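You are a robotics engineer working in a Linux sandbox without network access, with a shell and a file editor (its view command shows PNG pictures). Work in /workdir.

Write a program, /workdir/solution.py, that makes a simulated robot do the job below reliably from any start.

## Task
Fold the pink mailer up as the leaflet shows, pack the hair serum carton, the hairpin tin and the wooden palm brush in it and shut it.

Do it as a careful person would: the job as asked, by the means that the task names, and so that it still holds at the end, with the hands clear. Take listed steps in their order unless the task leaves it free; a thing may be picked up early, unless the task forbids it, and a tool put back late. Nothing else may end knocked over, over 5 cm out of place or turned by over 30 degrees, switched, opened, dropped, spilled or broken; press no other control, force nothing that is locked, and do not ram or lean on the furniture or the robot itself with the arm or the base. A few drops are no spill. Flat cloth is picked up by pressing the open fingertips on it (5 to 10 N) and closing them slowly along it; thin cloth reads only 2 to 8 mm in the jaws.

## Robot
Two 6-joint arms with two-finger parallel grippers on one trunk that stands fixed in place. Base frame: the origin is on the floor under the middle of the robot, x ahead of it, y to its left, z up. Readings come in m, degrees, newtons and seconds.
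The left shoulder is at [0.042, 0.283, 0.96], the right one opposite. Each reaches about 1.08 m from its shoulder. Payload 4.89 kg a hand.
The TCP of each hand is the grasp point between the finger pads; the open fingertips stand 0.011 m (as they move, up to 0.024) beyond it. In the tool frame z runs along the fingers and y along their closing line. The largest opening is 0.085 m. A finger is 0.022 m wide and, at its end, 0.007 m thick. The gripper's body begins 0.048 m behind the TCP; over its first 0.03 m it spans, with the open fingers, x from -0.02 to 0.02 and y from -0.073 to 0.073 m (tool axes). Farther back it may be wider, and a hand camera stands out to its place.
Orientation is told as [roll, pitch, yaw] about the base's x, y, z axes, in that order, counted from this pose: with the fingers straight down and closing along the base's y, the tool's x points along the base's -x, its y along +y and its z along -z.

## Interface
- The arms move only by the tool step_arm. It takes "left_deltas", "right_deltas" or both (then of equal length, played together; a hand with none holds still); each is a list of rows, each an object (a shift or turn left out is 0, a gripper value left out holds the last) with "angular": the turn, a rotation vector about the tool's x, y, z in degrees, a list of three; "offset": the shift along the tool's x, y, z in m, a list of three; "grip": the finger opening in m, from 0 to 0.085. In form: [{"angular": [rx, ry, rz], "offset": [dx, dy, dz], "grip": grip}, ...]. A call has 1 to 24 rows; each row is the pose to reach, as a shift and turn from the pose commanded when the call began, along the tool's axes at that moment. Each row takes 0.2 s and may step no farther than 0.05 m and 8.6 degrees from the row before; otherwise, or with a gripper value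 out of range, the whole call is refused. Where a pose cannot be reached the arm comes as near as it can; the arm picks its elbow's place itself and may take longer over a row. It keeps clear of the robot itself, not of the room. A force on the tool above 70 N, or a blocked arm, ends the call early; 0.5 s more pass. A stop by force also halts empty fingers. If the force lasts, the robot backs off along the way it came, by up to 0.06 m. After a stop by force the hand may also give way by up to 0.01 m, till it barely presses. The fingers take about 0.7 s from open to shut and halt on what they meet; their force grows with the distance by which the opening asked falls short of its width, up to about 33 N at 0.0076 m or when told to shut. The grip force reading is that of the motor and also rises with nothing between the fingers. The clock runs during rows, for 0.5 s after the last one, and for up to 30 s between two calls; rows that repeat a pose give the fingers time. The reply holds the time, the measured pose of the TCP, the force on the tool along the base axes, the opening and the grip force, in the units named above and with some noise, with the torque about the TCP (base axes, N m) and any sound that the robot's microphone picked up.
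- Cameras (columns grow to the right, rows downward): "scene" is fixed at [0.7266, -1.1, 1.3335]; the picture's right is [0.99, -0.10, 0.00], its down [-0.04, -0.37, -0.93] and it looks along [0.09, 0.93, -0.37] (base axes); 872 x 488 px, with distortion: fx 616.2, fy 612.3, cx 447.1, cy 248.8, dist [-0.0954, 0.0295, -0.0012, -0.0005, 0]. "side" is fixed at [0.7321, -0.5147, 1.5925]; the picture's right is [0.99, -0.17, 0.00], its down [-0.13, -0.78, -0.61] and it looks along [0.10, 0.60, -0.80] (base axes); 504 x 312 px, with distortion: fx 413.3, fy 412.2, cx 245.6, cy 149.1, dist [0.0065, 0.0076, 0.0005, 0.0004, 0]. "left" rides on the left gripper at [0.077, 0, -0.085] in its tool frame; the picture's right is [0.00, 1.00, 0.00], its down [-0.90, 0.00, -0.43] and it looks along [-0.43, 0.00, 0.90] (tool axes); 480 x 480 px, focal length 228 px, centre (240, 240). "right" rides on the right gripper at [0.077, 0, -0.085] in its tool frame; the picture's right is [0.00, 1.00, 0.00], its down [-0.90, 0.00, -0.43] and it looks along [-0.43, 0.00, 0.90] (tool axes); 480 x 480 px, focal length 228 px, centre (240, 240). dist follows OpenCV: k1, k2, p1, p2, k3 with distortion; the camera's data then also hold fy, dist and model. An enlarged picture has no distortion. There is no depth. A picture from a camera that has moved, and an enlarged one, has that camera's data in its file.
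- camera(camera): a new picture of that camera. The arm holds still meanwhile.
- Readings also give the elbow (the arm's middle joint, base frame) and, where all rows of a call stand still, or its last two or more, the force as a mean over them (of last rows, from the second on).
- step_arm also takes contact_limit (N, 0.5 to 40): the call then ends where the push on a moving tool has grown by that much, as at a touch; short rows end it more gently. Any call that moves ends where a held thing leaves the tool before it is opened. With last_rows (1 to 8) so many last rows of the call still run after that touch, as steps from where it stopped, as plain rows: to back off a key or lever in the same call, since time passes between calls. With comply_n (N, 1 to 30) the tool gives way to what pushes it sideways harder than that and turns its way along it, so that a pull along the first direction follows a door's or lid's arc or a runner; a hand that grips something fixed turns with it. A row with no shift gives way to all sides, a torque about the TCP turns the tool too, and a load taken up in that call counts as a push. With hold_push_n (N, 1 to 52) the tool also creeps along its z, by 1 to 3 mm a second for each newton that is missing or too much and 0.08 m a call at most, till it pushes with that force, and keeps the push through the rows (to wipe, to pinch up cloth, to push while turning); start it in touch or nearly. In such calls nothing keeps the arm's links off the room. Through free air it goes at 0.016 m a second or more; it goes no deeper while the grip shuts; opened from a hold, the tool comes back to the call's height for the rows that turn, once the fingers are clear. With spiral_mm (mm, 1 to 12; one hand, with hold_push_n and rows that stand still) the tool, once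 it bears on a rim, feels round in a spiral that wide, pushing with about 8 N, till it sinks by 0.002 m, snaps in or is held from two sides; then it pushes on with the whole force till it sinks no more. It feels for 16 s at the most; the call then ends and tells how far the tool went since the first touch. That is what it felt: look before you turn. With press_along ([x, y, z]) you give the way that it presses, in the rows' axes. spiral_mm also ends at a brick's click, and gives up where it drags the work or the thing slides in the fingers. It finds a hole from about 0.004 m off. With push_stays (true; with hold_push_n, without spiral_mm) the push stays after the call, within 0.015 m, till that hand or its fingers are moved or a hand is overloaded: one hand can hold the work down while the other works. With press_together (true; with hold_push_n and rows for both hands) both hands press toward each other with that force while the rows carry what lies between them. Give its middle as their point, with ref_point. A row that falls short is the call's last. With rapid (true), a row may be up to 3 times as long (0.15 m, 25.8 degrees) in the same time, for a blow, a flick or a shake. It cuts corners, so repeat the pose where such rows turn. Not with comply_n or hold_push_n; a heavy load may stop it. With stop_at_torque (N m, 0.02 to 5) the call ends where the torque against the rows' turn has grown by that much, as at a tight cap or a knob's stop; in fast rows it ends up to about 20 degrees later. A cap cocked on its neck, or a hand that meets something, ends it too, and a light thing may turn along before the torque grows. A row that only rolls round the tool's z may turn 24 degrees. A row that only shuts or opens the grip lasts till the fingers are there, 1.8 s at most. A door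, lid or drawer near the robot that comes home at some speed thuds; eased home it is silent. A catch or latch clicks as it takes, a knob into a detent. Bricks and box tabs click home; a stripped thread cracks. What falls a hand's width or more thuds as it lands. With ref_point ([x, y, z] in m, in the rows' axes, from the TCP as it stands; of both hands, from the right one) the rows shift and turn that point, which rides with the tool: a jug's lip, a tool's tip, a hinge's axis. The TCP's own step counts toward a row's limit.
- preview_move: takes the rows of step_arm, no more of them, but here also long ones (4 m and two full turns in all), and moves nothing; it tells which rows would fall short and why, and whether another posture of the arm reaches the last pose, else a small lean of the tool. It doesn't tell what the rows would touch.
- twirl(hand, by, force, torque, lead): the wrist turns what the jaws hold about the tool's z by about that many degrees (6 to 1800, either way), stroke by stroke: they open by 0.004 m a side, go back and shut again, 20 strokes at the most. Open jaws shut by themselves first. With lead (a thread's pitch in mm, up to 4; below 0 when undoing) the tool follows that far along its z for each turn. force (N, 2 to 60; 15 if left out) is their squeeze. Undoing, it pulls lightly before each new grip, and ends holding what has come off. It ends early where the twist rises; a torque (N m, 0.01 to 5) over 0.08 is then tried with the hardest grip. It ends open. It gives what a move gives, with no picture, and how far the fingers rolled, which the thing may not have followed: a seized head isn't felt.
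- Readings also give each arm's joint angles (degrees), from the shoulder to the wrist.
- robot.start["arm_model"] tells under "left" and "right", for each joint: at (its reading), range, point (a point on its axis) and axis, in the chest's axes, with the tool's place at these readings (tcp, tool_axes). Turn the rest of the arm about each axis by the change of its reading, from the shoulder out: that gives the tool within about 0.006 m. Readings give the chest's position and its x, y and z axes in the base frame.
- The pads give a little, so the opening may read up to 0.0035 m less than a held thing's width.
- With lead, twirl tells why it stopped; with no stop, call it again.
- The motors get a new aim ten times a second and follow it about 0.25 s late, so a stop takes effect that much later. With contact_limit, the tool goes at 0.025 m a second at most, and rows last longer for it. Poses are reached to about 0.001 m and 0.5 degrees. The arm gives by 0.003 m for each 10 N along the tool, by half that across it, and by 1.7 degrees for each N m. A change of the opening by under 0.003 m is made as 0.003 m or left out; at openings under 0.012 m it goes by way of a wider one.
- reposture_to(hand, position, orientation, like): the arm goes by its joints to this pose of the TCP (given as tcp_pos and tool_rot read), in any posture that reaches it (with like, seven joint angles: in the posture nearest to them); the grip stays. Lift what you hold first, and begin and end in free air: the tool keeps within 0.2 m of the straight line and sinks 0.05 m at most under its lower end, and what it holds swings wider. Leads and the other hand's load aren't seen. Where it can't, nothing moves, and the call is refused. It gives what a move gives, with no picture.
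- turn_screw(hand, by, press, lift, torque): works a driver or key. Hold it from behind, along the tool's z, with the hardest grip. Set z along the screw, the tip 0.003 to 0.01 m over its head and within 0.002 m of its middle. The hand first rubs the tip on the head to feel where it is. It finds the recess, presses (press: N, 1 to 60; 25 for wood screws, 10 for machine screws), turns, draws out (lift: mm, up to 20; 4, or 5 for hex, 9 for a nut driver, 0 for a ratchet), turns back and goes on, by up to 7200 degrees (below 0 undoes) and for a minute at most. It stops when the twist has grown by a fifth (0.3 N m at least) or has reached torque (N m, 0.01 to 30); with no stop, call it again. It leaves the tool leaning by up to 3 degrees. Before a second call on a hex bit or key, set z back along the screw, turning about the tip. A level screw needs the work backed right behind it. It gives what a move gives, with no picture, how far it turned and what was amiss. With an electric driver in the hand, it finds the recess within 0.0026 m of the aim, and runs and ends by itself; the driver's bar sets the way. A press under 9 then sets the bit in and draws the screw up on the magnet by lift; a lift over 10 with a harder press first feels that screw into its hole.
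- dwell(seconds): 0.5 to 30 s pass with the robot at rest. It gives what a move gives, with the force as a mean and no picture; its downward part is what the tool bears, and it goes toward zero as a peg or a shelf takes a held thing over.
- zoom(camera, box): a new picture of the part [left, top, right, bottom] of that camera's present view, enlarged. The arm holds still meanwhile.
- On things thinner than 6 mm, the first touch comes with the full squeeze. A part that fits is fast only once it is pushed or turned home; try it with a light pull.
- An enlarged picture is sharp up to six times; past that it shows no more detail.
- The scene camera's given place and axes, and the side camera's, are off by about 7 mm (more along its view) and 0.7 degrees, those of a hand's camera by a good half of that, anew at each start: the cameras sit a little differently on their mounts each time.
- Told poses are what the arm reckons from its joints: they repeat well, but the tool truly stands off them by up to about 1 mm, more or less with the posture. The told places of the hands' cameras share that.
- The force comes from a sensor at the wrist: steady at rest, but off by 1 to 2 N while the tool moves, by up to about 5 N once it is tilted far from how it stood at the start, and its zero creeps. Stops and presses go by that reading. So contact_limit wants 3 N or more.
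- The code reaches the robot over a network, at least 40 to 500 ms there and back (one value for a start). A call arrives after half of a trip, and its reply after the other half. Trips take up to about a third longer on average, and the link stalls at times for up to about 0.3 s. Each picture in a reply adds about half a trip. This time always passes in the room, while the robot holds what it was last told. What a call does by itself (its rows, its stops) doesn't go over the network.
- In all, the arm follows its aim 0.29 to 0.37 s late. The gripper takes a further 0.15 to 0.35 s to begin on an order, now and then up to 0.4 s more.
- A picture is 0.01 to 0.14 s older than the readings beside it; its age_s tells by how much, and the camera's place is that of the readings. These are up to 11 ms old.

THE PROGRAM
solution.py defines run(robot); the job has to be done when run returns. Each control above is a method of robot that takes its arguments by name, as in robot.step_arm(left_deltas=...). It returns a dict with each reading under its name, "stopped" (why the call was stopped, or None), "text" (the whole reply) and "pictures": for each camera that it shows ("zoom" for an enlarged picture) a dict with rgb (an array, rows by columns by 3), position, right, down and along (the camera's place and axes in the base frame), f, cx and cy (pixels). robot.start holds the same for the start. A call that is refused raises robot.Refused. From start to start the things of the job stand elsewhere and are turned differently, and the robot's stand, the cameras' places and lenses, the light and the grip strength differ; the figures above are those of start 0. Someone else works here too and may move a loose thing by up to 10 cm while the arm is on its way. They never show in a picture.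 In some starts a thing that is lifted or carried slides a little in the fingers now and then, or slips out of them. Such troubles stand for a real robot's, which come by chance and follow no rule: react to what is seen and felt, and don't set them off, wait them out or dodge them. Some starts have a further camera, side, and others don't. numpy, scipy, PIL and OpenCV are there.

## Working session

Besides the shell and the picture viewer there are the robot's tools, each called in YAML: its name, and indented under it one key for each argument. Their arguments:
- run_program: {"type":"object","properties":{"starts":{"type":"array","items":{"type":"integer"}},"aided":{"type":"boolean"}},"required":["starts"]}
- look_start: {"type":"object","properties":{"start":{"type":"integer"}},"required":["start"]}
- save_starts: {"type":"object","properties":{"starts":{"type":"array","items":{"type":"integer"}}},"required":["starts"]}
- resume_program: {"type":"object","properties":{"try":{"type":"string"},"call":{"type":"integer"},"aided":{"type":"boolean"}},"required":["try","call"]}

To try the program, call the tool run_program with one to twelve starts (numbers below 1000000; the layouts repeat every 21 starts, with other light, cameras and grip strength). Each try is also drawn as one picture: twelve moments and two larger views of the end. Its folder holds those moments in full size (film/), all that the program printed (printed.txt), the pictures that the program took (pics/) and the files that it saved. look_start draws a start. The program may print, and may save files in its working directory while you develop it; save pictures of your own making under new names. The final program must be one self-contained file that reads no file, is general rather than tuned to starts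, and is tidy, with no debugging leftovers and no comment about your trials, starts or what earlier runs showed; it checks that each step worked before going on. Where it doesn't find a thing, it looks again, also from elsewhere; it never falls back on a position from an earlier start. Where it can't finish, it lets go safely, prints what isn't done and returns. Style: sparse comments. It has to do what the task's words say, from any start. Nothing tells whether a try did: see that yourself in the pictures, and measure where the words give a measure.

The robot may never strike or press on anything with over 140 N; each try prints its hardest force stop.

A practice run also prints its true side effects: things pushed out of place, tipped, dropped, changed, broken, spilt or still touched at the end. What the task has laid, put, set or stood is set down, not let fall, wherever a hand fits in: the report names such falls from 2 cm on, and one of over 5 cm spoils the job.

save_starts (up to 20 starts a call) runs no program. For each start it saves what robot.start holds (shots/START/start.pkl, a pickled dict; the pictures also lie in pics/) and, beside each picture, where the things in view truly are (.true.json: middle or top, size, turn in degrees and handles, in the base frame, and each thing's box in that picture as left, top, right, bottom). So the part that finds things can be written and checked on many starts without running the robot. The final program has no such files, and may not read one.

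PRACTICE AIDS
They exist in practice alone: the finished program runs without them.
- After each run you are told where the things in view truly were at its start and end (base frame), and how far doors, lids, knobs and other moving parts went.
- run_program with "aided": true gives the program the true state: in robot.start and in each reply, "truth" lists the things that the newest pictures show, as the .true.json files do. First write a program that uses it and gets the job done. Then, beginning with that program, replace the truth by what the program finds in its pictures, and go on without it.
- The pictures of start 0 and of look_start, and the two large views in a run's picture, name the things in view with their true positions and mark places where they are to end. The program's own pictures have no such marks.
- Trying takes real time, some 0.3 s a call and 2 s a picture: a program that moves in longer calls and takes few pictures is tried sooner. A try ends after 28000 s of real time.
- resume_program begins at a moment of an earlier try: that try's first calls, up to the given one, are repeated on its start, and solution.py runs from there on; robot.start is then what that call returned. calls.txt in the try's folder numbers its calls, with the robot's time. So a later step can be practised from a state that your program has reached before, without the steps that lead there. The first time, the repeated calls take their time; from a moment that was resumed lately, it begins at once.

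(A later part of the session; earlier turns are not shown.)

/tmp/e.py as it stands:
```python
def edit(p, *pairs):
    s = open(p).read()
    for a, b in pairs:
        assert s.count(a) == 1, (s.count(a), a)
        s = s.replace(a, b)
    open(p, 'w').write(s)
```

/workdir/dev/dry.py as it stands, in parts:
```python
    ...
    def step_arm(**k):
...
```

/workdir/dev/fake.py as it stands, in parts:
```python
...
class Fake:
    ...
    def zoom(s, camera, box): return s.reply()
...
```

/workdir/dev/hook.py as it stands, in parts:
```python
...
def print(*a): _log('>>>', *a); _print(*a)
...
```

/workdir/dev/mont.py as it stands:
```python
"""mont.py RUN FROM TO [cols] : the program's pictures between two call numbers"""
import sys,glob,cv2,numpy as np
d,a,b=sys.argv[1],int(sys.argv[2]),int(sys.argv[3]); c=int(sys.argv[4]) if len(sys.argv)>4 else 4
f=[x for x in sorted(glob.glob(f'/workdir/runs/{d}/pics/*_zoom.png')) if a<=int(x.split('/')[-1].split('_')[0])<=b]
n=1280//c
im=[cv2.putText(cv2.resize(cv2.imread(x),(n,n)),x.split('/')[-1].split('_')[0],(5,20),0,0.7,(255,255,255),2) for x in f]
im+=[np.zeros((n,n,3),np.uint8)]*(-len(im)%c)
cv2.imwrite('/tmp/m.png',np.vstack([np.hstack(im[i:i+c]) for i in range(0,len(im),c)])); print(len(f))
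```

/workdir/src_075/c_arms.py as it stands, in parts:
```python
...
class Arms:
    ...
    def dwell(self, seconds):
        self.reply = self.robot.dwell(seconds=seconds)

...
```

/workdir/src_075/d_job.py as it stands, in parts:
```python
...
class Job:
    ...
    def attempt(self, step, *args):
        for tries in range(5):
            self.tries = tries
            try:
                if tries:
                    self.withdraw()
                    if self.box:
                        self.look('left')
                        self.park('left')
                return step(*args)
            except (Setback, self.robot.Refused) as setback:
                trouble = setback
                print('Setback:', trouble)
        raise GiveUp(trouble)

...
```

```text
truly, parts that move: pink mailer front wall turns from 90 (shut) to 0 (open) degrees: 0 at the start, 0 to 152 on the way, 89.3 at the end; pink mailer left front ear turns from 90 (shut) to 0 (open) degrees: -0 at the start, -47.5 to 159.8 on the way, 89.5 at the end; pink mailer right front ear turns from 90 (shut) to 0 (open) degrees: -0 at the start, -47.5 to 154.9 on the way, 89.4 at the end; pink mailer left outer wall turns from 90 (shut) to 0 (open) degrees: -0 at the start, -0.1 to 90.4 on the way, 89.6 at the end; pink mailer right outer wall turns from 90 (shut) to 0 (open) degrees: -0 at the start, -0.6 to 90.5 on the way, 89.6 at the end; pink mailer left wall top turns from 90 (shut) to 0 (open) degrees: -0 at the start, -0.1 to 94.7 on the way, 91.6 at the end; pink mailer left inner wall turns from 90 (shut) to 0 (open) degrees: -0 at the start, -0 to 134 on the way, 87.8 at the end; pink mailer right wall top turns from 90 (shut) to 0 (open) degrees: -0 at the start, -0 to 94.8 on the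 way, 90.2 at the end
The mailer is folded, packed and shut.

start 240: the program ran to its end; ended at 969 s after 413 calls; force stops 0; side effects: none; picture: runs/076_start240/film.png
truly, at the start (base frame, m): pink mailer middle [0.776, 0.173, 0.741], turned -99.0 degrees; hair serum carton middle [0.838, -0.153, 0.757], turned -85.0 degrees; pink mailer inside top [0.78, 0.172, 0.743], turned -99.0 degrees; hairpin tin middle [0.754, -0.167, 0.756], turned -78.0 degrees; wooden palm brush middle [0.922, -0.14, 0.757], turned -75.0 degrees; pink mailer front wall middle [0.691, 0.187, 0.741], turned to 0.0 degrees (shut 90.0, open 0.0); pink mailer right front ear middle [0.673, 0.07, 0.741], turned to -0.0 degrees (shut 90.0, open 0.0); goods board middle [0.838, -0.153, 0.744], turned -81.0 degrees; pink mailer right inner wall middle [0.742, -0.032, 0.741], turned to -0.0 degrees (shut 90.0, open 0.0); pink mailer left front ear middle [0.712, 0.302, 0.741], turned to -0.0 degrees (shut 90.0, open 0.0); pink mailer right wall top middle [0.748, 0.004, 0.741], turned to -0.0 degrees (shut 90.0, open 0.0); pink mailer right outer wall middle [0.754, 0.041, 0.741], turned to -0.0 degrees (shut 90.0, open 0.0); pink mailer left outer wall middle [0.798, 0.304, 0.741], turned to -0.0 degrees (shut 90.0, open 0.0); pink mailer left wall top middle [0.804, 0.341, 0.741], turned to -0.0 degrees (shut 90.0, open 0.0)
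truly, at the end (base frame, m): pink mailer middle [0.73, 0.099, 0.741], turned -90.0 degrees; hair serum carton middle [0.731, 0.098, 0.752], turned -91.0 degrees; pink mailer inside top [0.734, 0.099, 0.743], turned -90.0 degrees; hairpin tin middle [0.73, 0.1, 0.769], turned -90.0 degrees; wooden palm brush middle [0.727, 0.1, 0.786], turned -89.0 degrees; pink mailer left wall top middle [0.73, 0.194, 0.81], turned to 92.7 degrees (shut 90.0, open 0.0); pink mailer left front ear middle [0.701, 0.194, 0.775], turned to 89.5 degrees (shut 90.0, open 0.0); pink mailer left outer wall middle [0.73, 0.198, 0.776], turned to 89.6 degrees (shut 90.0, open 0.0); pink mailer left inner wall middle [0.73, 0.191, 0.777], turned to 86.7 degrees (shut 90.0, open 0.0); pink mailer left lid wing middle [0.731, 0.183, 0.785], turned to 96.8 degrees (shut 90.0, open 0.0); pink mailer left back ear middle [0.758, 0.194, 0.774], turned to 89.5 degrees (shut 90.0, open 0.0); pink mailer right wall top middle [0.73, 0.004, 0.811], turned to 90.1 degrees (shut 90.0, open 0.0); pink mailer right front ear middle [0.701, 0.004, 0.775], turned to 89.4 degrees (shut 90.0, open 0.0); pink mailer front wall middle [0.678, 0.099, 0.776], turned to 89.3 degrees (shut 90.0, open 0.0); pink mailer tuck flap middle [0.681, 0.099, 0.778], turned to 89.8 degrees (shut 90.0, open 0.0); pink mailer lid middle [0.731, 0.099, 0.81], turned to 89.9 degrees (shut 90.0, open 0.0)
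truly, parts that move: pink mailer front wall turns from 90 (shut) to 0 (open) degrees: 0 at the start, 0 to 150.7 on the way, 89.3 at the end; pink mailer right front ear turns from 90 (shut) to 0 (open) degrees: -0 at the start, -42.8 to 156.9 on the way, 89.4 at the end; pink mailer right inner wall turns from 90 (shut) to 0 (open) degrees: -0 at the start, -0 to 130.9 on the way, 89.3 at the end; pink mailer left front ear turns from 90 (shut) to 0 (open) degrees: -0 at the start, -42.8 to 163.2 on the way, 89.5 at the end; pink mailer right wall top turns from 90 (shut) to 0 (open) degrees: -0 at the start, -0 to 94.1 on the way, 90.1 at the end; pink mailer right outer wall turns from 90 (shut) to 0 (open) degrees: -0 at the start, -0.6 to 90.4 on the way, 89.6 at the end; pink mailer left outer wall turns from 90 (shut) to 0 (open) degrees: -0 at the start, -0.1 to 90.4 on the way, 89.6 at the end; pink mailer left wall top turns from 90 (shut) to 0 (open) degrees: -0 at the start, -0 to 93.4 on the way, 92.7 at the end
The mailer is folded, packed and shut.

start 241: the program ran to its end; ended at 896 s after 390 calls; force stops 0; side effects: none; picture: runs/076_start241/film.png
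truly, at the start (base frame, m): pink mailer middle [0.757, 0.129, 0.741], turned -117.0 degrees; hair serum carton middle [0.811, -0.168, 0.757], turned -92.0 degrees; pink mailer inside top [0.76, 0.128, 0.743], turned -117.0 degrees; hairpin tin middle [0.726, -0.171, 0.756], turned -85.0 degrees; wooden palm brush middle [0.895, -0.165, 0.757], turned -82.0 degrees; pink mailer left front ear middle [0.734, 0.272, 0.741], turned to -0.0 degrees (shut 90.0, open 0.0); pink mailer left wall top middle [0.833, 0.282, 0.741], turned to -0.0 degrees (shut 90.0, open 0.0); pink mailer left inner wall middle [0.85, 0.315, 0.741], turned to -0.0 degrees (shut 90.0, open 0.0); pink mailer left outer wall middle [0.816, 0.248, 0.741], turned to -0.0 degrees (shut 90.0, open 0.0); pink mailer front wall middle [0.68, 0.168, 0.741], turned to 0.0 degrees (shut 90.0, open 0.0); pink mailer left back ear middle [0.885, 0.197, 0.741], turned to 0.0 degrees (shut 90.0, open 0.0); pink mailer back wall middle [0.834, 0.091, 0.741], turned to -0.0 degrees (shut 90.0, open 0.0); pink mailer right front ear middle [0.629, 0.062, 0.741], turned to -0.0 degrees (shut 90.0, open 0.0); pink mailer left lid wing middle [0.959, 0.154, 0.741], turned to 0.0 degrees (shut 90.0, open 0.0); pink mailer right inner wall middle [0.664, -0.056, 0.741], turned to -0.0 degrees (shut 90.0, open 0.0); pink mailer right outer wall middle [0.697, 0.01, 0.741], turned to -0.0 degrees (shut 90.0, open 0.0)
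truly, at the end (base frame, m): pink mailer middle [0.729, 0.097, 0.741], turned -90.0 degrees; hair serum carton middle [0.729, 0.097, 0.752], turned -90.0 degrees; pink mailer inside top [0.733, 0.097, 0.743], turned -90.0 degrees; hairpin tin middle [0.729, 0.098, 0.769], turned -91.0 degrees; wooden palm brush middle [0.727, 0.097, 0.786], turned -90.0 degrees; pink mailer left wall top middle [0.729, 0.193, 0.81], turned to 91.3 degrees (shut 90.0, open 0.0); pink mailer left front ear middle [0.7, 0.193, 0.775], turned to 89.4 degrees (shut 90.0, open 0.0); pink mailer left outer wall middle [0.729, 0.196, 0.776], turned to 89.6 degrees (shut 90.0, open 0.0); pink mailer left inner wall middle [0.729, 0.189, 0.777], turned to 88.1 degrees (shut 90.0, open 0.0); pink mailer left lid wing middle [0.73, 0.182, 0.784], turned to 95.1 degrees (shut 90.0, open 0.0); pink mailer left back ear middle [0.757, 0.193, 0.774], turned to 89.5 degrees (shut 90.0, open 0.0); pink mailer right wall top middle [0.729, 0.002, 0.811], turned to 89.4 degrees (shut 90.0, open 0.0); goods board middle [0.811, -0.168, 0.744], turned -88.0 degrees; pink mailer right front ear middle [0.7, 0.002, 0.775], turned to 89.4 degrees (shut 90.0, open 0.0); pink mailer front wall middle [0.677, 0.098, 0.776], turned to 89.3 degrees (shut 90.0, open 0.0); pink mailer tuck flap middle [0.68, 0.098, 0.778], turned to 89.8 degrees (shut 90.0, open 0.0)
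truly, parts that move: pink mailer left front ear turns from 90 (shut) to 0 (open) degrees: -0 at the start, -58.6 to 159.7 on the way, 89.4 at the end; pink mailer left wall top turns from 90 (shut) to 0 (open) degrees: -0 at the start, -0.1 to 94.8 on the way, 91.3 at the end; pink mailer left inner wall turns from 90 (shut) to 0 (open) degrees: -0 at the start, -0 to 133.1 on the way, 88.1 at the end; pink mailer left outer wall turns from 90 (shut) to 0 (open) degrees: -0 at the start, -0.1 to 90.4 on the way, 89.6 at the end; pink mailer front wall turns from 90 (shut) to 0 (open) degrees: 0 at the start, 0 to 155.1 on the way, 89.3 at the end; pink mailer left back ear turns from 90 (shut) to 0 (open) degrees: 0 at the start, -49.1 to 149.3 on the way, 89.5 at the end; pink mailer back wall turns from 90 (shut) to 0 (open) degrees: -0 at the start, -0 to 152.4 on the way, 91 at the end; pink mailer right front ear turns from 90 (shut) to 0 (open) degrees: -0 at the start, -58.6 to 158.8 on the way, 89.4 at the end
The mailer is folded, packed and shut.
```

```bash
cd /workdir && python3 dev/mont.py 075_start224 305 342 6
```

```text
12
```

View /tmp/m.png

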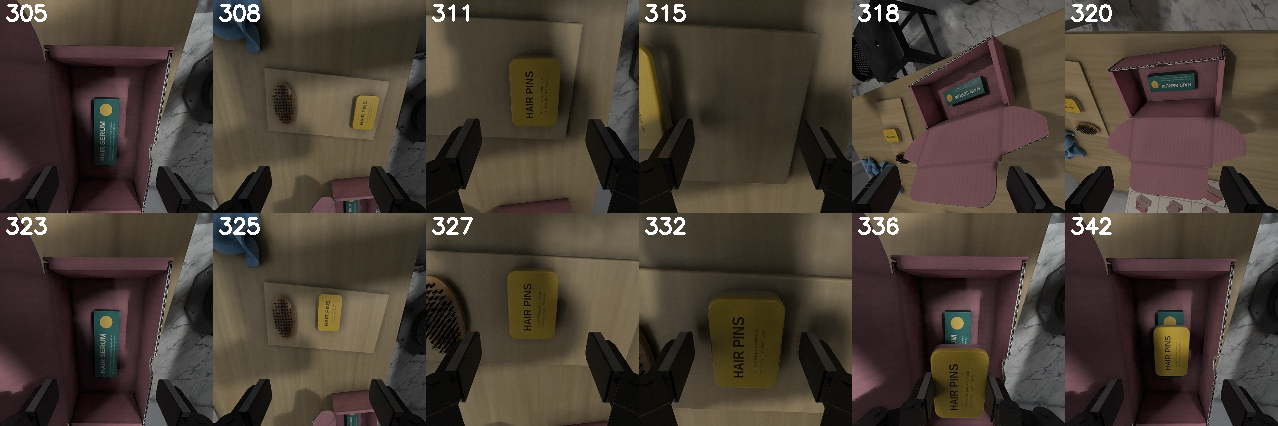

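```bash
cd /workdir && ls runs/076_start232/pics | grep zoom.png | tr '\n' ' ' | sed 's/_zoom.png//g'; echo; python3 dev/mont.py 076_start232 290 440 9; python3 - <<'E'
import cv2,glob,numpy as np
ims=[]
for d in sorted(glob.glob('/workdir/runs/076_start*')):
    f=sorted(glob.glob(d+'/pics/*_zoom.png'))[-1]
    ims.append(cv2.putText(cv2.resize(cv2.imread(f),(200,200)),d[-3:],(5,20),0,0.7,(255,255,255),2))
cv2.imwrite('/tmp/ends.png',np.vstack([np.hstack(ims[:5]),np.hstack(ims[5:])]))
E
```

```text
003 006 009 011 015 018 020 023 028 032 060 063 065 077 079 082 102 104 106 113 116 129 131 139 155 157 160 175 177 225 227 278 280 287 289 291 293 297 302 308 311 313 317 323 325 328 330 332 336 343 345 348 350 352 356 363 365 368 370 372 376 382 384 387 389 391 395 400 406 409 411 415 420 427 431 436 438 449 451 454 464 466 474 476 487 489 496 513 515 517 
42
```

View /tmp/m.png

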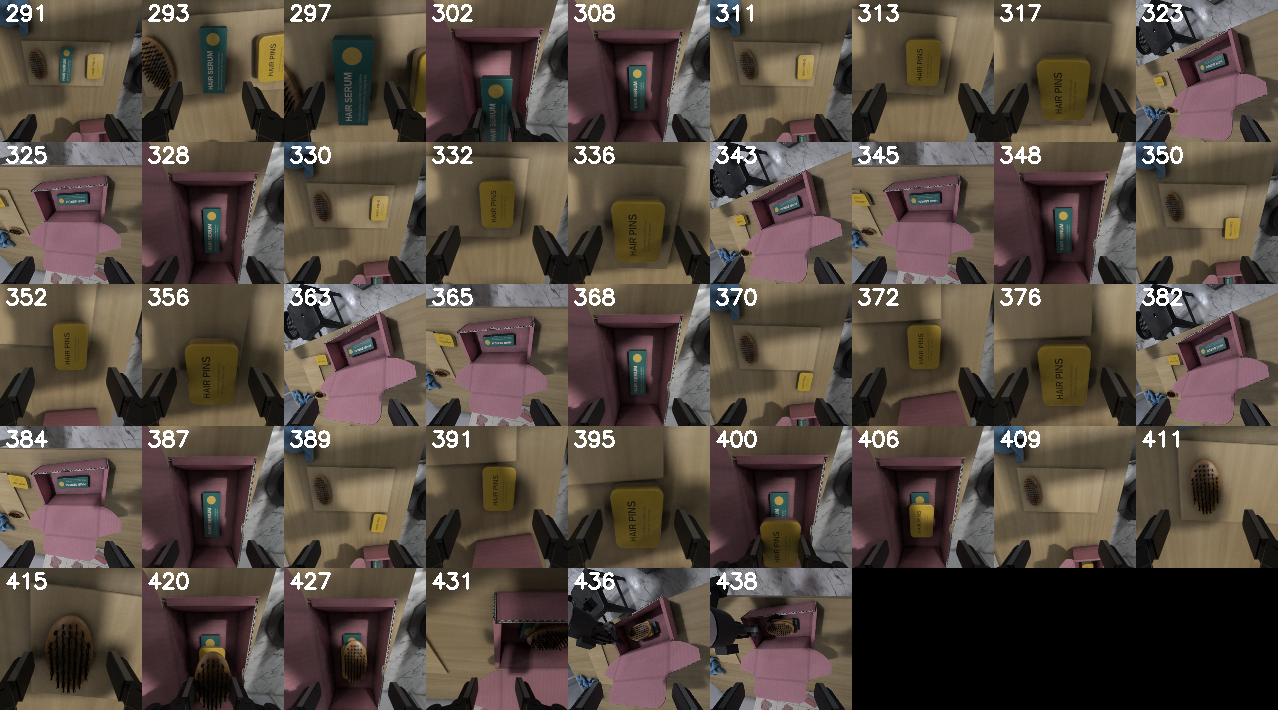

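View /tmp/ends.png

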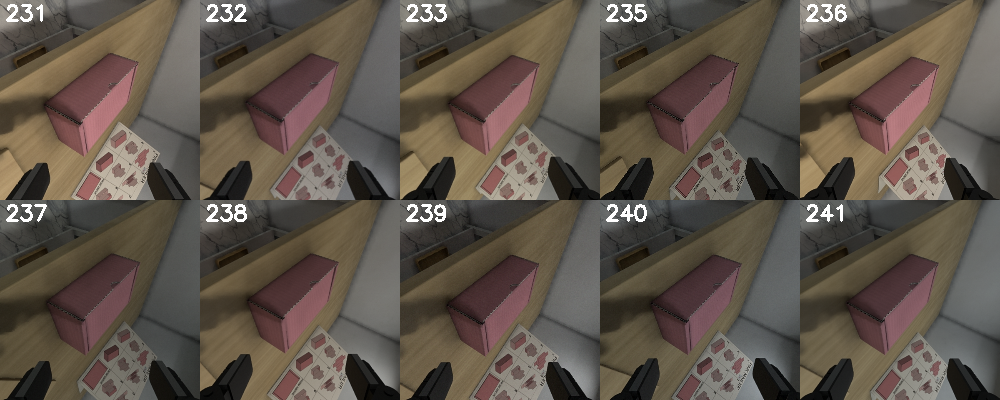

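```bash
cd /workdir && python3 - <<'E'
import glob
L=[l.split() for l in open('runs/076_start232/calls.txt')]
z=[l for l in L if l[3]=='zoom']; p=sorted(int(f.split('/')[-1][:3]) for f in glob.glob('runs/076_start232/pics/*_zoom.png'))
m=dict(zip(p,z))
for k in (317,336,356,376,395):
    n=int(m[k][0]); print(k,' '.join(f'{l[0]}:{l[1]}' for l in L[n-1:n+5]))
E
cat > solution.py <<'E'
def run(robot):
    r = robot.dwell(seconds=0.5)
    print({k: r[k] for k in ('right_grip_width', 'right_gripper_force', 'right_tcp_pos', 'right_ft_force')})
E
```

```text
317 273:581.2 274:584.4 275:586.0 276:590.0 277:592.8 278:592.9
336 291:613.0 292:616.3 293:618.0 294:620.3 295:624.3 296:627.1
356 310:647.6 311:650.8 312:652.5 313:654.3 314:658.3 315:661.1
376 329:682.3 330:685.5 331:687.0 332:690.8 333:693.6 334:693.7
395 347:714.5 348:717.6 349:719.4 350:723.3 351:723.4 352:726.5
```

```bash
cd /workdir && cat > solution.py <<'E'
import numpy as np
def show(tag, r):
    print(tag, r['right_grip_width'], r['right_gripper_force'], r['right_tcp_pos'][2], r['right_ft_force'], (r['stopped'] or '')[:60])
def tin(robot):
    t = [t for t in robot.zoom(camera='right', box=[0, 0, 480, 480])['truth'] if t['name'] == 'hairpin tin']
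    print('  tin', t and (t[0]['centre'], t[0]['foot_top_z'], t[0]['tilt']))
def run(robot):
    show('start', robot.start)
    tin(robot)
    rows = [{'offset': [0, 0, -0.007 * k]} for k in (1, 2, 3, 4, 4)]
    show('lift', robot.step_arm(right_deltas=rows))
    tin(robot)
    show('dwell', robot.dwell(seconds=1))
E
```

```text
(no output)
```

resume_program:
  try: "076_start232"
  call: 274
  aided: true

```text
start 232: the program ran to its end; ended at 588 s after 4 calls; force stops 0; side effects: none; picture: runs/077_start232/film.png
truly, at the start (base frame, m): pink mailer middle [0.749, 0.179, 0.741], turned -100.0 degrees; hair serum carton middle [0.823, -0.19, 0.757], turned -95.0 degrees; pink mailer inside top [0.753, 0.179, 0.743], turned -100.0 degrees; hairpin tin middle [0.738, -0.189, 0.756], turned -88.0 degrees; wooden palm brush middle [0.908, -0.192, 0.757], turned -85.0 degrees; pink mailer left front ear middle [0.686, 0.31, 0.741], turned to -0.0 degrees (shut 90.0, open 0.0); pink mailer front wall middle [0.665, 0.194, 0.741], turned to 0.0 degrees (shut 90.0, open 0.0); pink mailer left outer wall middle [0.772, 0.31, 0.741], turned to -0.0 degrees (shut 90.0, open 0.0); pink mailer right front ear middle [0.646, 0.078, 0.741], turned to -0.0 degrees (shut 90.0, open 0.0); pink mailer left wall top middle [0.778, 0.348, 0.741], turned to -0.0 degrees (shut 90.0, open 0.0); pink mailer left inner wall middle [0.784, 0.384, 0.741], turned to -0.0 degrees (shut 90.0, open 0.0); goods board middle [0.823, -0.19, 0.744], turned -91.0 degrees; pink mailer right inner wall middle [0.714, -0.025, 0.741], turned to -0.0 degrees (shut 90.0, open 0.0); pink mailer right outer wall middle [0.726, 0.048, 0.741], turned to -0.0 degrees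 (shut 90.0, open 0.0); pink mailer right wall top middle [0.72, 0.011, 0.741], turned to -0.0 degrees (shut 90.0, open 0.0); pink mailer left back ear middle [0.852, 0.281, 0.741], turned to 0.0 degrees (shut 90.0, open 0.0)
truly, at the end (base frame, m): pink mailer middle [0.711, 0.121, 0.741], turned -83.0 degrees; hair serum carton middle [0.713, 0.121, 0.752], turned -83.0 degrees; pink mailer inside top [0.715, 0.122, 0.743], turned -83.0 degrees; hairpin tin middle [0.737, -0.19, 0.756], turned -89.0 degrees; wooden palm brush middle [0.908, -0.192, 0.757], turned -85.0 degrees; goods board middle [0.823, -0.19, 0.744], turned -91.0 degrees; pink mailer right outer wall middle [0.723, 0.024, 0.776], turned to 89.6 degrees (shut 90.0, open 0.0); pink mailer right wall top middle [0.722, 0.027, 0.81], turned to 92.8 degrees (shut 90.0, open 0.0); pink mailer right front ear middle [0.694, 0.024, 0.774], turned to 89.5 degrees (shut 90.0, open 0.0); pink mailer right inner wall middle [0.722, 0.031, 0.777], turned to 86.6 degrees (shut 90.0, open 0.0); pink mailer right back ear middle [0.751, 0.03, 0.775], turned to 89.4 degrees (shut 90.0, open 0.0); pink mailer right lid wing middle [0.805, 0.02, 0.851], turned to 1.0 degrees (shut 90.0, open 0.0); pink mailer front wall middle [0.66, 0.115, 0.776], turned to 90.4 degrees (shut 90.0, open 0.0); pink mailer back wall middle [0.762, 0.128, 0.776], turned to 89.2 degrees (shut 90.0, open 0.0); hair towel middle [0.989, -0.393, 0.758], its own corners [[0.944, -0.27, 0.744], [1.063, -0.308, 0.743], [1.13, -0.418, 0.743], [0.932, -0.479, 0.743]], 34% lying open; pink mailer lid middle [0.792, 0.131, 0.851], turned to -35.2 degrees (shut 90.0, open 0.0)
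truly, parts that move: pink mailer left front ear turns from 90 (shut) to 0 (open) degrees: -0 at the start, -45.9 to 157.1 on the way, 89.5 at the end; pink mailer front wall turns from 90 (shut) to 0 (open) degrees: 0 at the start, 0 to 151.5 on the way, 90.4 at the end; pink mailer left outer wall turns from 90 (shut) to 0 (open) degrees: -0 at the start, -0.1 to 90.4 on the way, 89.6 at the end; pink mailer right front ear turns from 90 (shut) to 0 (open) degrees: -0 at the start, -45.9 to 156.9 on the way, 89.5 at the end; pink mailer left wall top turns from 90 (shut) to 0 (open) degrees: -0 at the start, -0.1 to 94.8 on the way, 93.4 at the end; pink mailer left inner wall turns from 90 (shut) to 0 (open) degrees: -0 at the start, -0 to 131.9 on the way, 86 at the end; pink mailer right inner wall turns from 90 (shut) to 0 (open) degrees: -0 at the start, -0 to 131 on the way, 86.6 at the end; pink mailer right outer wall turns from 90 (shut) to 0 (open) degrees: -0 at the start, -0.6 to 90.5 on the way, 89.6 at the end
start 0.0456 20.2 0.7741 [-0.1, 0.1, -0.2] 
  tin ([0.737, -0.189, 0.756], [0.748, 0.764], 0)
lift 0.0387 0.1 0.8019 [-0.7, 0.1, 0.1] stopped in row 5 (right hand): the held thing left the tool;
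  tin ([0.737, -0.19, 0.756], [0.748, 0.764], 0)
dwell 0.0387 0.0 0.8018 [-0.5, 0.2, -0.3]
```

```bash
cd /workdir && python3 - <<'E'
exec(open('/tmp/e.py').read())
edit('src/d_job.py', ("        for tries in range(5):\n            self.tries = tries\n", "        for tries in range(12 if step == self.pack else 5):\n            self.tries = tries\n"))
edit('src/c_arms.py', ("self.robot.dwell(seconds=seconds)", "self.robot.dwell(seconds=min(seconds, 30))"))
E
python3 dev/build.py final && diff final_075.py solution.py; python3 -m py_compile solution.py && cp solution.py final_078.py && cp -r src src_078; grep -n -i -E "open\(|pickle|truth|debug|TODO" solution.py
```

```text
450c450
<         self.reply = self.robot.dwell(seconds=seconds)
---
>         self.reply = self.robot.dwell(seconds=min(seconds, 30))
1232c1232
<         for tries in range(5):
---
>         for tries in range(12 if step == self.pack else 5):
1156:    def reopen(self):
1177:            self.reopen()
```

run_program:
  starts: [242,245,247,250,253,255,256,258,259,261]

```text
start 242: the program ran to its end; ended at 878 s after 386 calls; force stops 0; side effects: none; picture: runs/078_start242/film.png
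truly, at the start (base frame, m): pink mailer middle [0.779, 0.146, 0.741], turned -58.0 degrees; hair serum carton middle [0.809, -0.179, 0.757], turned -88.0 degrees; pink mailer inside top [0.782, 0.148, 0.743], turned -58.0 degrees; hairpin tin middle [0.724, -0.188, 0.756], turned -81.0 degrees; wooden palm brush middle [0.893, -0.169, 0.757], turned -78.0 degrees; pink mailer left front ear middle [0.644, 0.201, 0.741], turned to -0.0 degrees (shut 90.0, open 0.0); pink mailer left inner wall middle [0.668, 0.322, 0.741], turned to -0.0 degrees (shut 90.0, open 0.0); pink mailer left wall top middle [0.688, 0.291, 0.741], turned to -0.0 degrees (shut 90.0, open 0.0); pink mailer left outer wall middle [0.708, 0.259, 0.741], turned to -0.0 degrees (shut 90.0, open 0.0); pink mailer front wall middle [0.706, 0.101, 0.741], turned to 0.0 degrees (shut 90.0, open 0.0); goods board middle [0.809, -0.179, 0.744], turned -84.0 degrees; pink mailer left back ear middle [0.787, 0.291, 0.741], turned to 0.0 degrees (shut 90.0, open 0.0)
truly, at the end (base frame, m): pink mailer middle [0.732, 0.098, 0.741], turned -90.0 degrees; hair serum carton middle [0.733, 0.098, 0.752], turned -90.0 degrees; pink mailer inside top [0.736, 0.098, 0.743], turned -90.0 degrees; hairpin tin middle [0.732, 0.1, 0.769], turned -90.0 degrees; wooden palm brush middle [0.729, 0.099, 0.786], turned -92.0 degrees; pink mailer left wall top middle [0.732, 0.193, 0.81], turned to 91.3 degrees (shut 90.0, open 0.0); pink mailer left front ear middle [0.703, 0.193, 0.775], turned to 89.4 degrees (shut 90.0, open 0.0); pink mailer left outer wall middle [0.732, 0.196, 0.776], turned to 89.6 degrees (shut 90.0, open 0.0); pink mailer left inner wall middle [0.732, 0.189, 0.777], turned to 88.1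 degrees (shut 90.0, open 0.0); pink mailer left lid wing middle [0.734, 0.183, 0.783], turned to 94.3 degrees (shut 90.0, open 0.0); pink mailer left back ear middle [0.76, 0.193, 0.774], turned to 89.5 degrees (shut 90.0, open 0.0); goods board middle [0.809, -0.179, 0.744], turned -84.0 degrees; pink mailer right wall top middle [0.732, 0.003, 0.811], turned to 90.2 degrees (shut 90.0, open 0.0); pink mailer right front ear middle [0.703, 0.003, 0.775], turned to 89.4 degrees (shut 90.0, open 0.0); pink mailer front wall middle [0.68, 0.098, 0.776], turned to 89.3 degrees (shut 90.0, open 0.0); pink mailer tuck flap middle [0.683, 0.098, 0.775], turned to 88.3 degrees (shut 90.0, open 0.0)
truly, parts that move: pink mailer left front ear turns from 90 (shut) to 0 (open) degrees: -0 at the start, -56.4 to 157.9 on the way, 89.4 at the end; pink mailer left inner wall turns from 90 (shut) to 0 (open) degrees: -0 at the start, -0 to 132.6 on the way, 88.1 at the end; pink mailer left wall top turns from 90 (shut) to 0 (open) degrees: -0 at the start, -0 to 94.8 on the way, 91.3 at the end; pink mailer left outer wall turns from 90 (shut) to 0 (open) degrees: -0 at the start, -0.3 to 90.4 on the way, 89.6 at the end; pink mailer front wall turns from 90 (shut) to 0 (open) degrees: 0 at the start, 0 to 154.5 on the way, 89.3 at the end; pink mailer left back ear turns from 90 (shut) to 0 (open) degrees: 0 at the start, -55.3 to 149 on the way, 89.5 at the end; pink mailer left lid wing turns from 90 (shut) to 0 (open) degrees: 0 at the start, 0 to 158.9 on the way, 94.3 at the end; pink mailer back wall turns from 90 (shut) to 0 (open) degrees: -0 at the start, -0 to 154.2 on the way, 91.1 at the end
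The mailer is folded, packed and shut.

start 245: the program ran to its end; ended at 845 s after 391 calls; force stops 0; side effects: none; picture: runs/078_start245/film.png
truly, at the start (base frame, m): pink mailer middle [0.734, 0.202, 0.741], turned -98.0 degrees; hair serum carton middle [0.8, -0.171, 0.757], turned -99.0 degrees; pink mailer inside top [0.738, 0.202, 0.743], turned -98.0 degrees; hairpin tin middle [0.715, -0.164, 0.756], turned -92.0 degrees; wooden palm brush middle [0.885, -0.178, 0.757], turned -89.0 degrees; goods board middle [0.8, -0.171, 0.744], turned -95.0 degrees; pink mailer left front ear middle [0.666, 0.33, 0.741], turned to -0.0 degrees (shut 90.0, open 0.0); pink mailer front wall middle [0.649, 0.213, 0.741], turned to -0.0 degrees (shut 90.0, open 0.0); pink mailer left outer wall middle [0.752, 0.334, 0.741], turned to -0.0 degrees (shut 90.0, open 0.0); pink mailer left wall top middle [0.757, 0.371, 0.741], turned to -0.0 degrees (shut 90.0, open 0.0); pink mailer right front ear middle [0.635, 0.097, 0.741], turned to -0.0 degrees (shut 90.0, open 0.0); pink mailer right inner wall middle [0.707, -0.004, 0.741], turned to -0.0 degrees (shut 90.0, open 0.0); pink mailer left inner wall middle [0.762, 0.408, 0.741], turned to -0.0 degrees (shut 90.0, open 0.0); pink mailer right wall top middle [0.712, 0.033, 0.741], turned to -0.0 degrees (shut 90.0, open 0.0); pink mailer left back ear middle [0.834, 0.308, 0.741], turned to 0.0 degrees (shut 90.0, open 0.0); pink mailer right outer wall middle [0.717, 0.07, 0.741], turned to -0.0 degrees (shut 90.0, open 0.0)
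truly, at the end (base frame, m): pink mailer middle [0.731, 0.098, 0.741], turned -89.0 degrees; hair serum carton middle [0.733, 0.098, 0.752], turned -89.0 degrees; pink mailer inside top [0.735, 0.098, 0.743], turned -89.0 degrees; hairpin tin middle [0.731, 0.1, 0.769], turned -89.0 degrees; wooden palm brush middle [0.728, 0.1, 0.786], turned -92.0 degrees; pink mailer left wall top middle [0.73, 0.193, 0.81], turned to 91.3 degrees (shut 90.0, open 0.0); pink mailer left front ear middle [0.701, 0.193, 0.775], turned to 89.4 degrees (shut 90.0, open 0.0); pink mailer left outer wall middle [0.73, 0.197, 0.776], turned to 89.6 degrees (shut 90.0, open 0.0); pink mailer left inner wall middle [0.73, 0.19, 0.777], turned to 88.1 degrees (shut 90.0, open 0.0); pink mailer left lid wing middle [0.732, 0.183, 0.783], turned to 94.9 degrees (shut 90.0, open 0.0); pink mailer left back ear middle [0.758, 0.194, 0.774], turned to 89.5 degrees (shut 90.0, open 0.0); goods board middle [0.8, -0.171, 0.744], turned -95.0 degrees; pink mailer right wall top middle [0.732, 0.003, 0.811], turned to 89.9 degrees (shut 90.0, open 0.0); pink mailer right front ear middle [0.703, 0.003, 0.775], turned to 89.4 degrees (shut 90.0, open 0.0); pink mailer front wall middle [0.679, 0.098, 0.776], turned to 89.3 degrees (shut 90.0, open 0.0); pink mailer tuck flap middle [0.682, 0.098, 0.776], turned to 88.5 degrees (shut 90.0, open 0.0)
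truly, parts that move: pink mailer left front ear turns from 90 (shut) to 0 (open) degrees: -0 at the start, -52 to 160.9 on the way, 89.4 at the end; pink mailer front wall turns from 90 (shut) to 0 (open) degrees: -0 at the start, -0 to 153.2 on the way, 89.3 at the end; pink mailer left outer wall turns from 90 (shut) to 0 (open) degrees: -0 at the start, -0.1 to 90.4 on the way, 89.6 at the end; pink mailer left wall top turns from 90 (shut) to 0 (open) degrees: -0 at the start, -0 to 94.8 on the way, 91.3 at the end; pink mailer right front ear turns from 90 (shut) to 0 (open) degrees: -0 at the start, -52 to 155.3 on the way, 89.4 at the end; pink mailer right inner wall turns from 90 (shut) to 0 (open) degrees: -0 at the start, -0 to 130.2 on the way, 89.5 at the end; pink mailer left inner wall turns from 90 (shut) to 0 (open) degrees: -0 at the start, -0 to 132.4 on the way, 88.1 at the end; pink mailer right wall top turns from 90 (shut) to 0 (open) degrees: -0 at the start, -0 to 94.8 on the way, 89.9 at the end
The mailer is folded, packed and shut.

start 247: the program ran to its end; ended at 881 s after 389 calls; force stops 0; side effects: none; picture: runs/078_start247/film.png
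truly, at the start (base frame, m): pink mailer middle [0.759, 0.21, 0.741], turned -126.0 degrees; hair serum carton middle [0.819, -0.153, 0.757], turned -75.0 degrees; pink mailer inside top [0.763, 0.208, 0.743], turned -126.0 degrees; hairpin tin middle [0.739, -0.181, 0.756], turned -68.0 degrees; wooden palm brush middle [0.899, -0.125, 0.757], turned -65.0 degrees; pink mailer right front ear middle [0.622, 0.165, 0.741], turned to -0.0 degrees (shut 90.0, open 0.0); goods board middle [0.819, -0.153, 0.744], turned -71.0 degrees; pink mailer front wall middle [0.69, 0.261, 0.741], turned to 0.0 degrees (shut 90.0, open 0.0); pink mailer right outer wall middle [0.681, 0.103, 0.741], turned to -0.0 degrees (shut 90.0, open 0.0); pink mailer right wall top middle [0.659, 0.072, 0.741], turned to -0.0 degrees (shut 90.0, open 0.0); pink mailer right inner wall middle [0.637, 0.042, 0.741], turned to -0.0 degrees (shut 90.0, open 0.0); pink mailer right back ear middle [0.759, 0.065, 0.741], turned to 0.0 degrees (shut 90.0, open 0.0); pink mailer left front ear middle [0.76, 0.355, 0.741], turned to -0.0 degrees (shut 90.0, open 0.0)
truly, at the end (base frame, m): pink mailer middle [0.729, 0.099, 0.741], turned -90.0 degrees; hair serum carton middle [0.73, 0.098, 0.752], turned -90.0 degrees; pink mailer inside top [0.733, 0.099, 0.743], turned -90.0 degrees; hairpin tin middle [0.728, 0.1, 0.769], turned -90.0 degrees; wooden palm brush middle [0.726, 0.101, 0.786], turned -90.0 degrees; pink mailer left wall top middle [0.729, 0.195, 0.811], turned to 90.4 degrees (shut 90.0, open 0.0); pink mailer left front ear middle [0.7, 0.195, 0.775], turned to 89.4 degrees (shut 90.0, open 0.0); pink mailer left outer wall middle [0.729, 0.198, 0.776], turned to 89.6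 degrees (shut 90.0, open 0.0); pink mailer left inner wall middle [0.729, 0.191, 0.777], turned to 89.0 degrees (shut 90.0, open 0.0); pink mailer left lid wing middle [0.731, 0.185, 0.784], turned to 94.2 degrees (shut 90.0, open 0.0); pink mailer left back ear middle [0.757, 0.194, 0.774], turned to 89.5 degrees (shut 90.0, open 0.0); pink mailer right wall top middle [0.729, 0.004, 0.811], turned to 89.3 degrees (shut 90.0, open 0.0); pink mailer right front ear middle [0.7, 0.004, 0.775], turned to 89.4 degrees (shut 90.0, open 0.0); pink mailer front wall middle [0.677, 0.1, 0.776], turned to 89.3 degrees (shut 90.0, open 0.0); pink mailer tuck flap middle [0.68, 0.1, 0.777], turned to 89.0 degrees (shut 90.0, open 0.0); pink mailer lid middle [0.729, 0.099, 0.809], turned to 90.6 degrees (shut 90.0, open 0.0)
truly, parts that move: pink mailer right front ear turns from 90 (shut) to 0 (open) degrees: -0 at the start, -50.1 to 157.5 on the way, 89.4 at the end; pink mailer front wall turns from 90 (shut) to 0 (open) degrees: 0 at the start, 0 to 152.7 on the way, 89.3 at the end; pink mailer right outer wall turns from 90 (shut) to 0 (open) degrees: -0 at the start, -0.6 to 90.5 on the way, 89.6 at the end; pink mailer right wall top turns from 90 (shut) to 0 (open) degrees: -0 at the start, -0 to 94.8 on the way, 89.3 at the end; pink mailer right inner wall turns from 90 (shut) to 0 (open) degrees: -0 at the start, -0 to 133.3 on the way, 90.1 at the end; pink mailer right back ear turns from 90 (shut) to 0 (open) degrees: 0 at the start, -50.5 to 149.7 on the way, 89.5 at the end; pink mailer left front ear turns from 90 (shut) to 0 (open) degrees: -0 at the start, -50.1 to 161.7 on the way, 89.4 at the end; pink mailer left outer wall turns from 90 (shut) to 0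 (open) degrees: -0 at the start, -0 to 90.4 on the way, 89.6 at the end
The mailer is folded, packed and shut.

start 250: the program ran to its end; ended at 847 s after 387 calls; force stops 0; side effects: none; picture: runs/078_start250/film.png
truly, at the start (base frame, m): pink mailer middle [0.757, 0.189, 0.741], turned -93.0 degrees; hair serum carton middle [0.81, -0.157, 0.757], turned -100.0 degrees; pink mailer inside top [0.761, 0.189, 0.743], turned -93.0 degrees; hairpin tin middle [0.726, -0.148, 0.756], turned -93.0 degrees; wooden palm brush middle [0.895, -0.165, 0.757], turned -90.0 degrees; pink mailer front wall middle [0.671, 0.193, 0.741], turned to 0.0 degrees (shut 90.0, open 0.0); pink mailer right front ear middle [0.666, 0.076, 0.741], turned to -0.0 degrees (shut 90.0, open 0.0); pink mailer left front ear middle [0.678, 0.311, 0.741], turned to -0.0 degrees (shut 90.0, open 0.0); goods board middle [0.81, -0.157, 0.744], turned -96.0 degrees; pink mailer right outer wall middle [0.75, 0.056, 0.741], turned to -0.0 degrees (shut 90.0, open 0.0); pink mailer right wall top middle [0.748, 0.018, 0.741], turned to -0.0 degrees (shut 90.0, open 0.0); pink mailer left outer wall middle [0.764, 0.322, 0.741], turned to -0.0 degrees (shut 90.0, open 0.0); pink mailer right inner wall middle [0.746, -0.019, 0.741], turned to -0.0 degrees (shut 90.0, open 0.0); pink mailer left wall top middle [0.766, 0.359, 0.741], turned to -0.0 degrees (shut 90.0, open 0.0); pink mailer back wall middle [0.843, 0.184, 0.741], turned to -0.0 degrees (shut 90.0, open 0.0); pink mailer left inner wall middle [0.768, 0.396, 0.741], turned to -0.0 degrees (shut 90.0, open 0.0)
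truly, at the end (base frame, m): pink mailer middle [0.729, 0.099, 0.741], turned -90.0 degrees; hair serum carton middle [0.731, 0.097, 0.752], turned -90.0 degrees; pink mailer inside top [0.733, 0.099, 0.743], turned -90.0 degrees; hairpin tin middle [0.729, 0.101, 0.769], turned -90.0 degrees; wooden palm brush middle [0.726, 0.099, 0.786], turned -91.0 degrees; pink mailer left wall top middle [0.729, 0.194, 0.81], turned to 91.1 degrees (shut 90.0, open 0.0); pink mailer left front ear middle [0.7, 0.194, 0.775], turned to 89.4 degrees (shut 90.0, open 0.0); pink mailer left outer wall middle [0.73, 0.198, 0.776], turned to 89.6 degrees (shut 90.0, open 0.0); pink mailer left inner wall middle [0.729, 0.19, 0.777], turned to 88.3 degrees (shut 90.0, open 0.0); pink mailer left lid wing middle [0.731, 0.183, 0.784], turned to 96.4 degrees (shut 90.0, open 0.0); pink mailer left back ear middle [0.758, 0.194, 0.774], turned to 89.5 degrees (shut 90.0, open 0.0); pink mailer right wall top middle [0.729, 0.004, 0.811], turned to 89.8 degrees (shut 90.0, open 0.0); pink mailer right front ear middle [0.699, 0.004, 0.775], turned to 89.4 degrees (shut 90.0, open 0.0); goods board middle [0.81, -0.157, 0.744], turned -96.0 degrees; pink mailer front wall middle [0.677, 0.099, 0.776], turned to 89.3 degrees (shut 90.0, open 0.0); pink mailer tuck flap middle [0.68, 0.099, 0.777], turned to 89.5 degrees (shut 90.0, open 0.0)
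truly, parts that move: pink mailer front wall turns from 90 (shut) to 0 (open) degrees: 0 at the start, 0 to 152.4 on the way, 89.3 at the end; pink mailer right front ear turns from 90 (shut) to 0 (open) degrees: -0 at the start, -49.2 to 158.4 on the way, 89.4 at the end; pink mailer left front ear turns from 90 (shut) to 0 (open) degrees: -0 at the start, -49.2 to 157.9 on the way, 89.4 at the end; pink mailer right outer wall turns from 90 (shut) to 0 (open) degrees: -0 at the start, -0.6 to 90.5 on the way, 89.6 at the end; pink mailer right wall top turns from 90 (shut) to 0 (open) degrees: -0 at the start, -0 to 94.8 on the way, 89.8 at the end; pink mailer left outer wall turns from 90 (shut) to 0 (open) degrees: -0 at the start, -0.2 to 90.4 on the way, 89.6 at the end; pink mailer right inner wall turns from 90 (shut) to 0 (open) degrees: -0 at the start, -0 to 134.2 on the way, 89.6 at the end; pink mailer left wall top turns from 90 (shut) to 0 (open) degrees: -0 at the start, -0 to 94.9 on the way, 91.1 at the end
The mailer is folded, packed and shut.

start 253: the program ran to its end; ended at 1000 s after 394 calls; force stops 0; side effects: none; picture: runs/078_start253/film.png
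truly, at the start (base frame, m): pink mailer middle [0.749, 0.179, 0.741], turned -100.0 degrees; hair serum carton middle [0.823, -0.19, 0.757], turned -95.0 degrees; pink mailer inside top [0.753, 0.179, 0.743], turned -100.0 degrees; hairpin tin middle [0.738, -0.189, 0.756], turned -88.0 degrees; wooden palm brush middle [0.908, -0.192, 0.757], turned -85.0 degrees; pink mailer front wall middle [0.665, 0.194, 0.741], turned to 0.0 degrees (shut 90.0, open 0.0); pink mailer right front ear middle [0.646, 0.078, 0.741], turned to -0.0 degrees (shut 90.0, open 0.0); pink mailer left front ear middle [0.686, 0.31, 0.741], turned to -0.0 degrees (shut 90.0, open 0.0); pink mailer right outer wall middle [0.726, 0.048, 0.741], turned to -0.0 degrees (shut 90.0, open 0.0); pink mailer right inner wall middle [0.714, -0.025, 0.741], turned to -0.0 degrees (shut 90.0, open 0.0); pink mailer right wall top middle [0.72, 0.011, 0.741], turned to -0.0 degrees (shut 90.0, open 0.0); goods board middle [0.823, -0.19, 0.744], turned -91.0 degrees; pink mailer left outer wall middle [0.772, 0.31, 0.741], turned to -0.0 degrees (shut 90.0, open 0.0); pink mailer left wall top middle [0.778, 0.348, 0.741], turned to -0.0 degrees (shut 90.0, open 0.0); pink mailer back wall middle [0.834, 0.165, 0.741], turned to -0.0 degrees (shut 90.0, open 0.0); pink mailer right back ear middle [0.812, 0.049, 0.741], turned to 0.0 degrees (shut 90.0, open 0.0)
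truly, at the end (base frame, m): pink mailer middle [0.728, 0.102, 0.741], turned -91.0 degrees; hair serum carton middle [0.73, 0.1, 0.752], turned -90.0 degrees; pink mailer inside top [0.732, 0.102, 0.743], turned -91.0 degrees; hairpin tin middle [0.728, 0.102, 0.769], turned -91.0 degrees; wooden palm brush middle [0.727, 0.103, 0.786], turned -90.0 degrees; pink mailer left wall top middle [0.729, 0.197, 0.81], turned to 94.8 degrees (shut 90.0, open 0.0); pink mailer left front ear middle [0.7, 0.198, 0.775], turned to 89.5 degrees (shut 90.0, open 0.0); pink mailer left outer wall middle [0.729, 0.201, 0.776], turned to 89.6 degrees (shut 90.0, open 0.0); pink mailer left inner wall middle [0.729, 0.194, 0.776], turned to 85.2 degrees (shut 90.0, open 0.0); pink mailer left lid wing middle [0.731, 0.187, 0.784], turned to 94.5 degrees (shut 90.0, open 0.0); pink mailer left back ear middle [0.757, 0.197, 0.774], turned to 89.5 degrees (shut 90.0, open 0.0); pink mailer right wall top middle [0.727, 0.007, 0.811], turned to 89.8 degrees (shut 90.0, open 0.0); pink mailer front wall middle [0.676, 0.103, 0.776], turned to 89.3 degrees (shut 90.0, open 0.0); pink mailer tuck flap middle [0.679, 0.103, 0.777], turned to 89.2 degrees (shut 90.0, open 0.0); goods board middle [0.823, -0.19, 0.744], turned -91.0 degrees; pink mailer right front ear middle [0.698, 0.007, 0.775], turned to 89.4 degrees (shut 90.0, open 0.0)
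truly, parts that move: pink mailer front wall turns from 90 (shut) to 0 (open) degrees: 0 at the start, 0 to 153.2 on the way, 89.3 at the end; pink mailer right front ear turns from 90 (shut) to 0 (open) degrees: -0 at the start, -51.9 to 156.9 on the way, 89.4 at the end; pink mailer left front ear turns from 90 (shut) to 0 (open) degrees: -0 at the start, -51.9 to 160.6 on the way, 89.5 at the end; pink mailer right outer wall turns from 90 (shut) to 0 (open) degrees: -0 at the start, -0.6 to 90.4 on the way, 89.6 at the end; pink mailer right inner wall turns from 90 (shut) to 0 (open) degrees: -0 at the start, -0 to 134.7 on the way, 89.6 at the end; pink mailer right wall top turns from 90 (shut) to 0 (open) degrees: -0 at the start, -0.3 to 94.7 on the way, 89.8 at the end; pink mailer left outer wall turns from 90 (shut) to 0 (open) degrees: -0 at the start, -0.1 to 90.4 on the way, 89.6 at the end; pink mailer left wall top turns from 90 (shut) to 0 (open) degrees: -0 at the start, -0 to 95 on the way, 94.8 at the end
The mailer is folded, packed and shut.

start 255: the program ran to its end; ended at 1014 s after 420 calls; force stops 0; side effects: none; picture: runs/078_start255/film.png
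truly, at the start (base frame, m): pink mailer middle [0.777, 0.216, 0.741], turned -96.0 degrees; hair serum carton middle [0.814, -0.171, 0.757], turned -100.0 degrees; pink mailer inside top [0.781, 0.216, 0.743], turned -96.0 degrees; hairpin tin middle [0.729, -0.163, 0.756], turned -93.0 degrees; wooden palm brush middle [0.899, -0.18, 0.757], turned -90.0 degrees; goods board middle [0.814, -0.171, 0.744], turned -96.0 degrees; pink mailer left front ear middle [0.705, 0.342, 0.741], turned to -0.0 degrees (shut 90.0, open 0.0); pink mailer front wall middle [0.692, 0.225, 0.741], turned to 0.0 degrees (shut 90.0, open 0.0); pink mailer left outer wall middle [0.79, 0.349, 0.741], turned to -0.0 degrees (shut 90.0, open 0.0); pink mailer left wall top middle [0.794, 0.386, 0.741], turned to -0.0 degrees (shut 90.0, open 0.0); pink mailer right front ear middle [0.681, 0.108, 0.741], turned to -0.0 degrees (shut 90.0, open 0.0); pink mailer left inner wall middle [0.798, 0.423, 0.741], turned to -0.0 degrees (shut 90.0, open 0.0); pink mailer right inner wall middle [0.757, 0.01, 0.741], turned to -0.0 degrees (shut 90.0, open 0.0); pink mailer left back ear middle [0.873, 0.325, 0.741], turned to 0.0 degrees (shut 90.0, open 0.0); hair towel middle [0.989, -0.393, 0.758], its own corners [[0.944, -0.27, 0.744], [1.063, -0.308, 0.743], [1.13, -0.418, 0.743], [0.932, -0.479, 0.743]], 34% lying open; pink mailer right outer wall middle [0.764, 0.084, 0.741], turned to -0.0 degrees (shut 90.0, open 0.0)
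truly, at the end (base frame, m): pink mailer middle [0.73, 0.099, 0.741], turned -91.0 degrees; hair serum carton middle [0.731, 0.097, 0.752], turned -90.0 degrees; pink mailer inside top [0.734, 0.099, 0.743], turned -91.0 degrees; hairpin tin middle [0.73, 0.1, 0.769], turned -90.0 degrees; wooden palm brush middle [0.73, 0.099, 0.786], turned 89.0 degrees; pink mailer left wall top middle [0.731, 0.195, 0.81], turned to 91.4 degrees (shut 90.0, open 0.0); pink mailer left front ear middle [0.702, 0.195, 0.775], turned to 89.4 degrees (shut 90.0, open 0.0); pink mailer left outer wall middle [0.731, 0.198, 0.776], turned to 89.6 degrees (shut 90.0, open 0.0); pink mailer left inner wall middle [0.731, 0.191, 0.777], turned to 88.0 degrees (shut 90.0, open 0.0); pink mailer left lid wing middle [0.733, 0.185, 0.784], turned to 93.2 degrees (shut 90.0, open 0.0); pink mailer left back ear middle [0.759, 0.194, 0.774], turned to 89.5 degrees (shut 90.0, open 0.0); pink mailer right wall top middle [0.729, 0.004, 0.81], turned to 90.4 degrees (shut 90.0, open 0.0); goods board middle [0.814, -0.173, 0.744], turned -95.0 degrees; pink mailer right front ear middle [0.7, 0.005, 0.775], turned to 89.4 degrees (shut 90.0, open 0.0); pink mailer front wall middle [0.678, 0.1, 0.776], turned to 89.3 degrees (shut 90.0, open 0.0); pink mailer tuck flap middle [0.681, 0.1, 0.776], turned to 88.8 degrees (shut 90.0, open 0.0)
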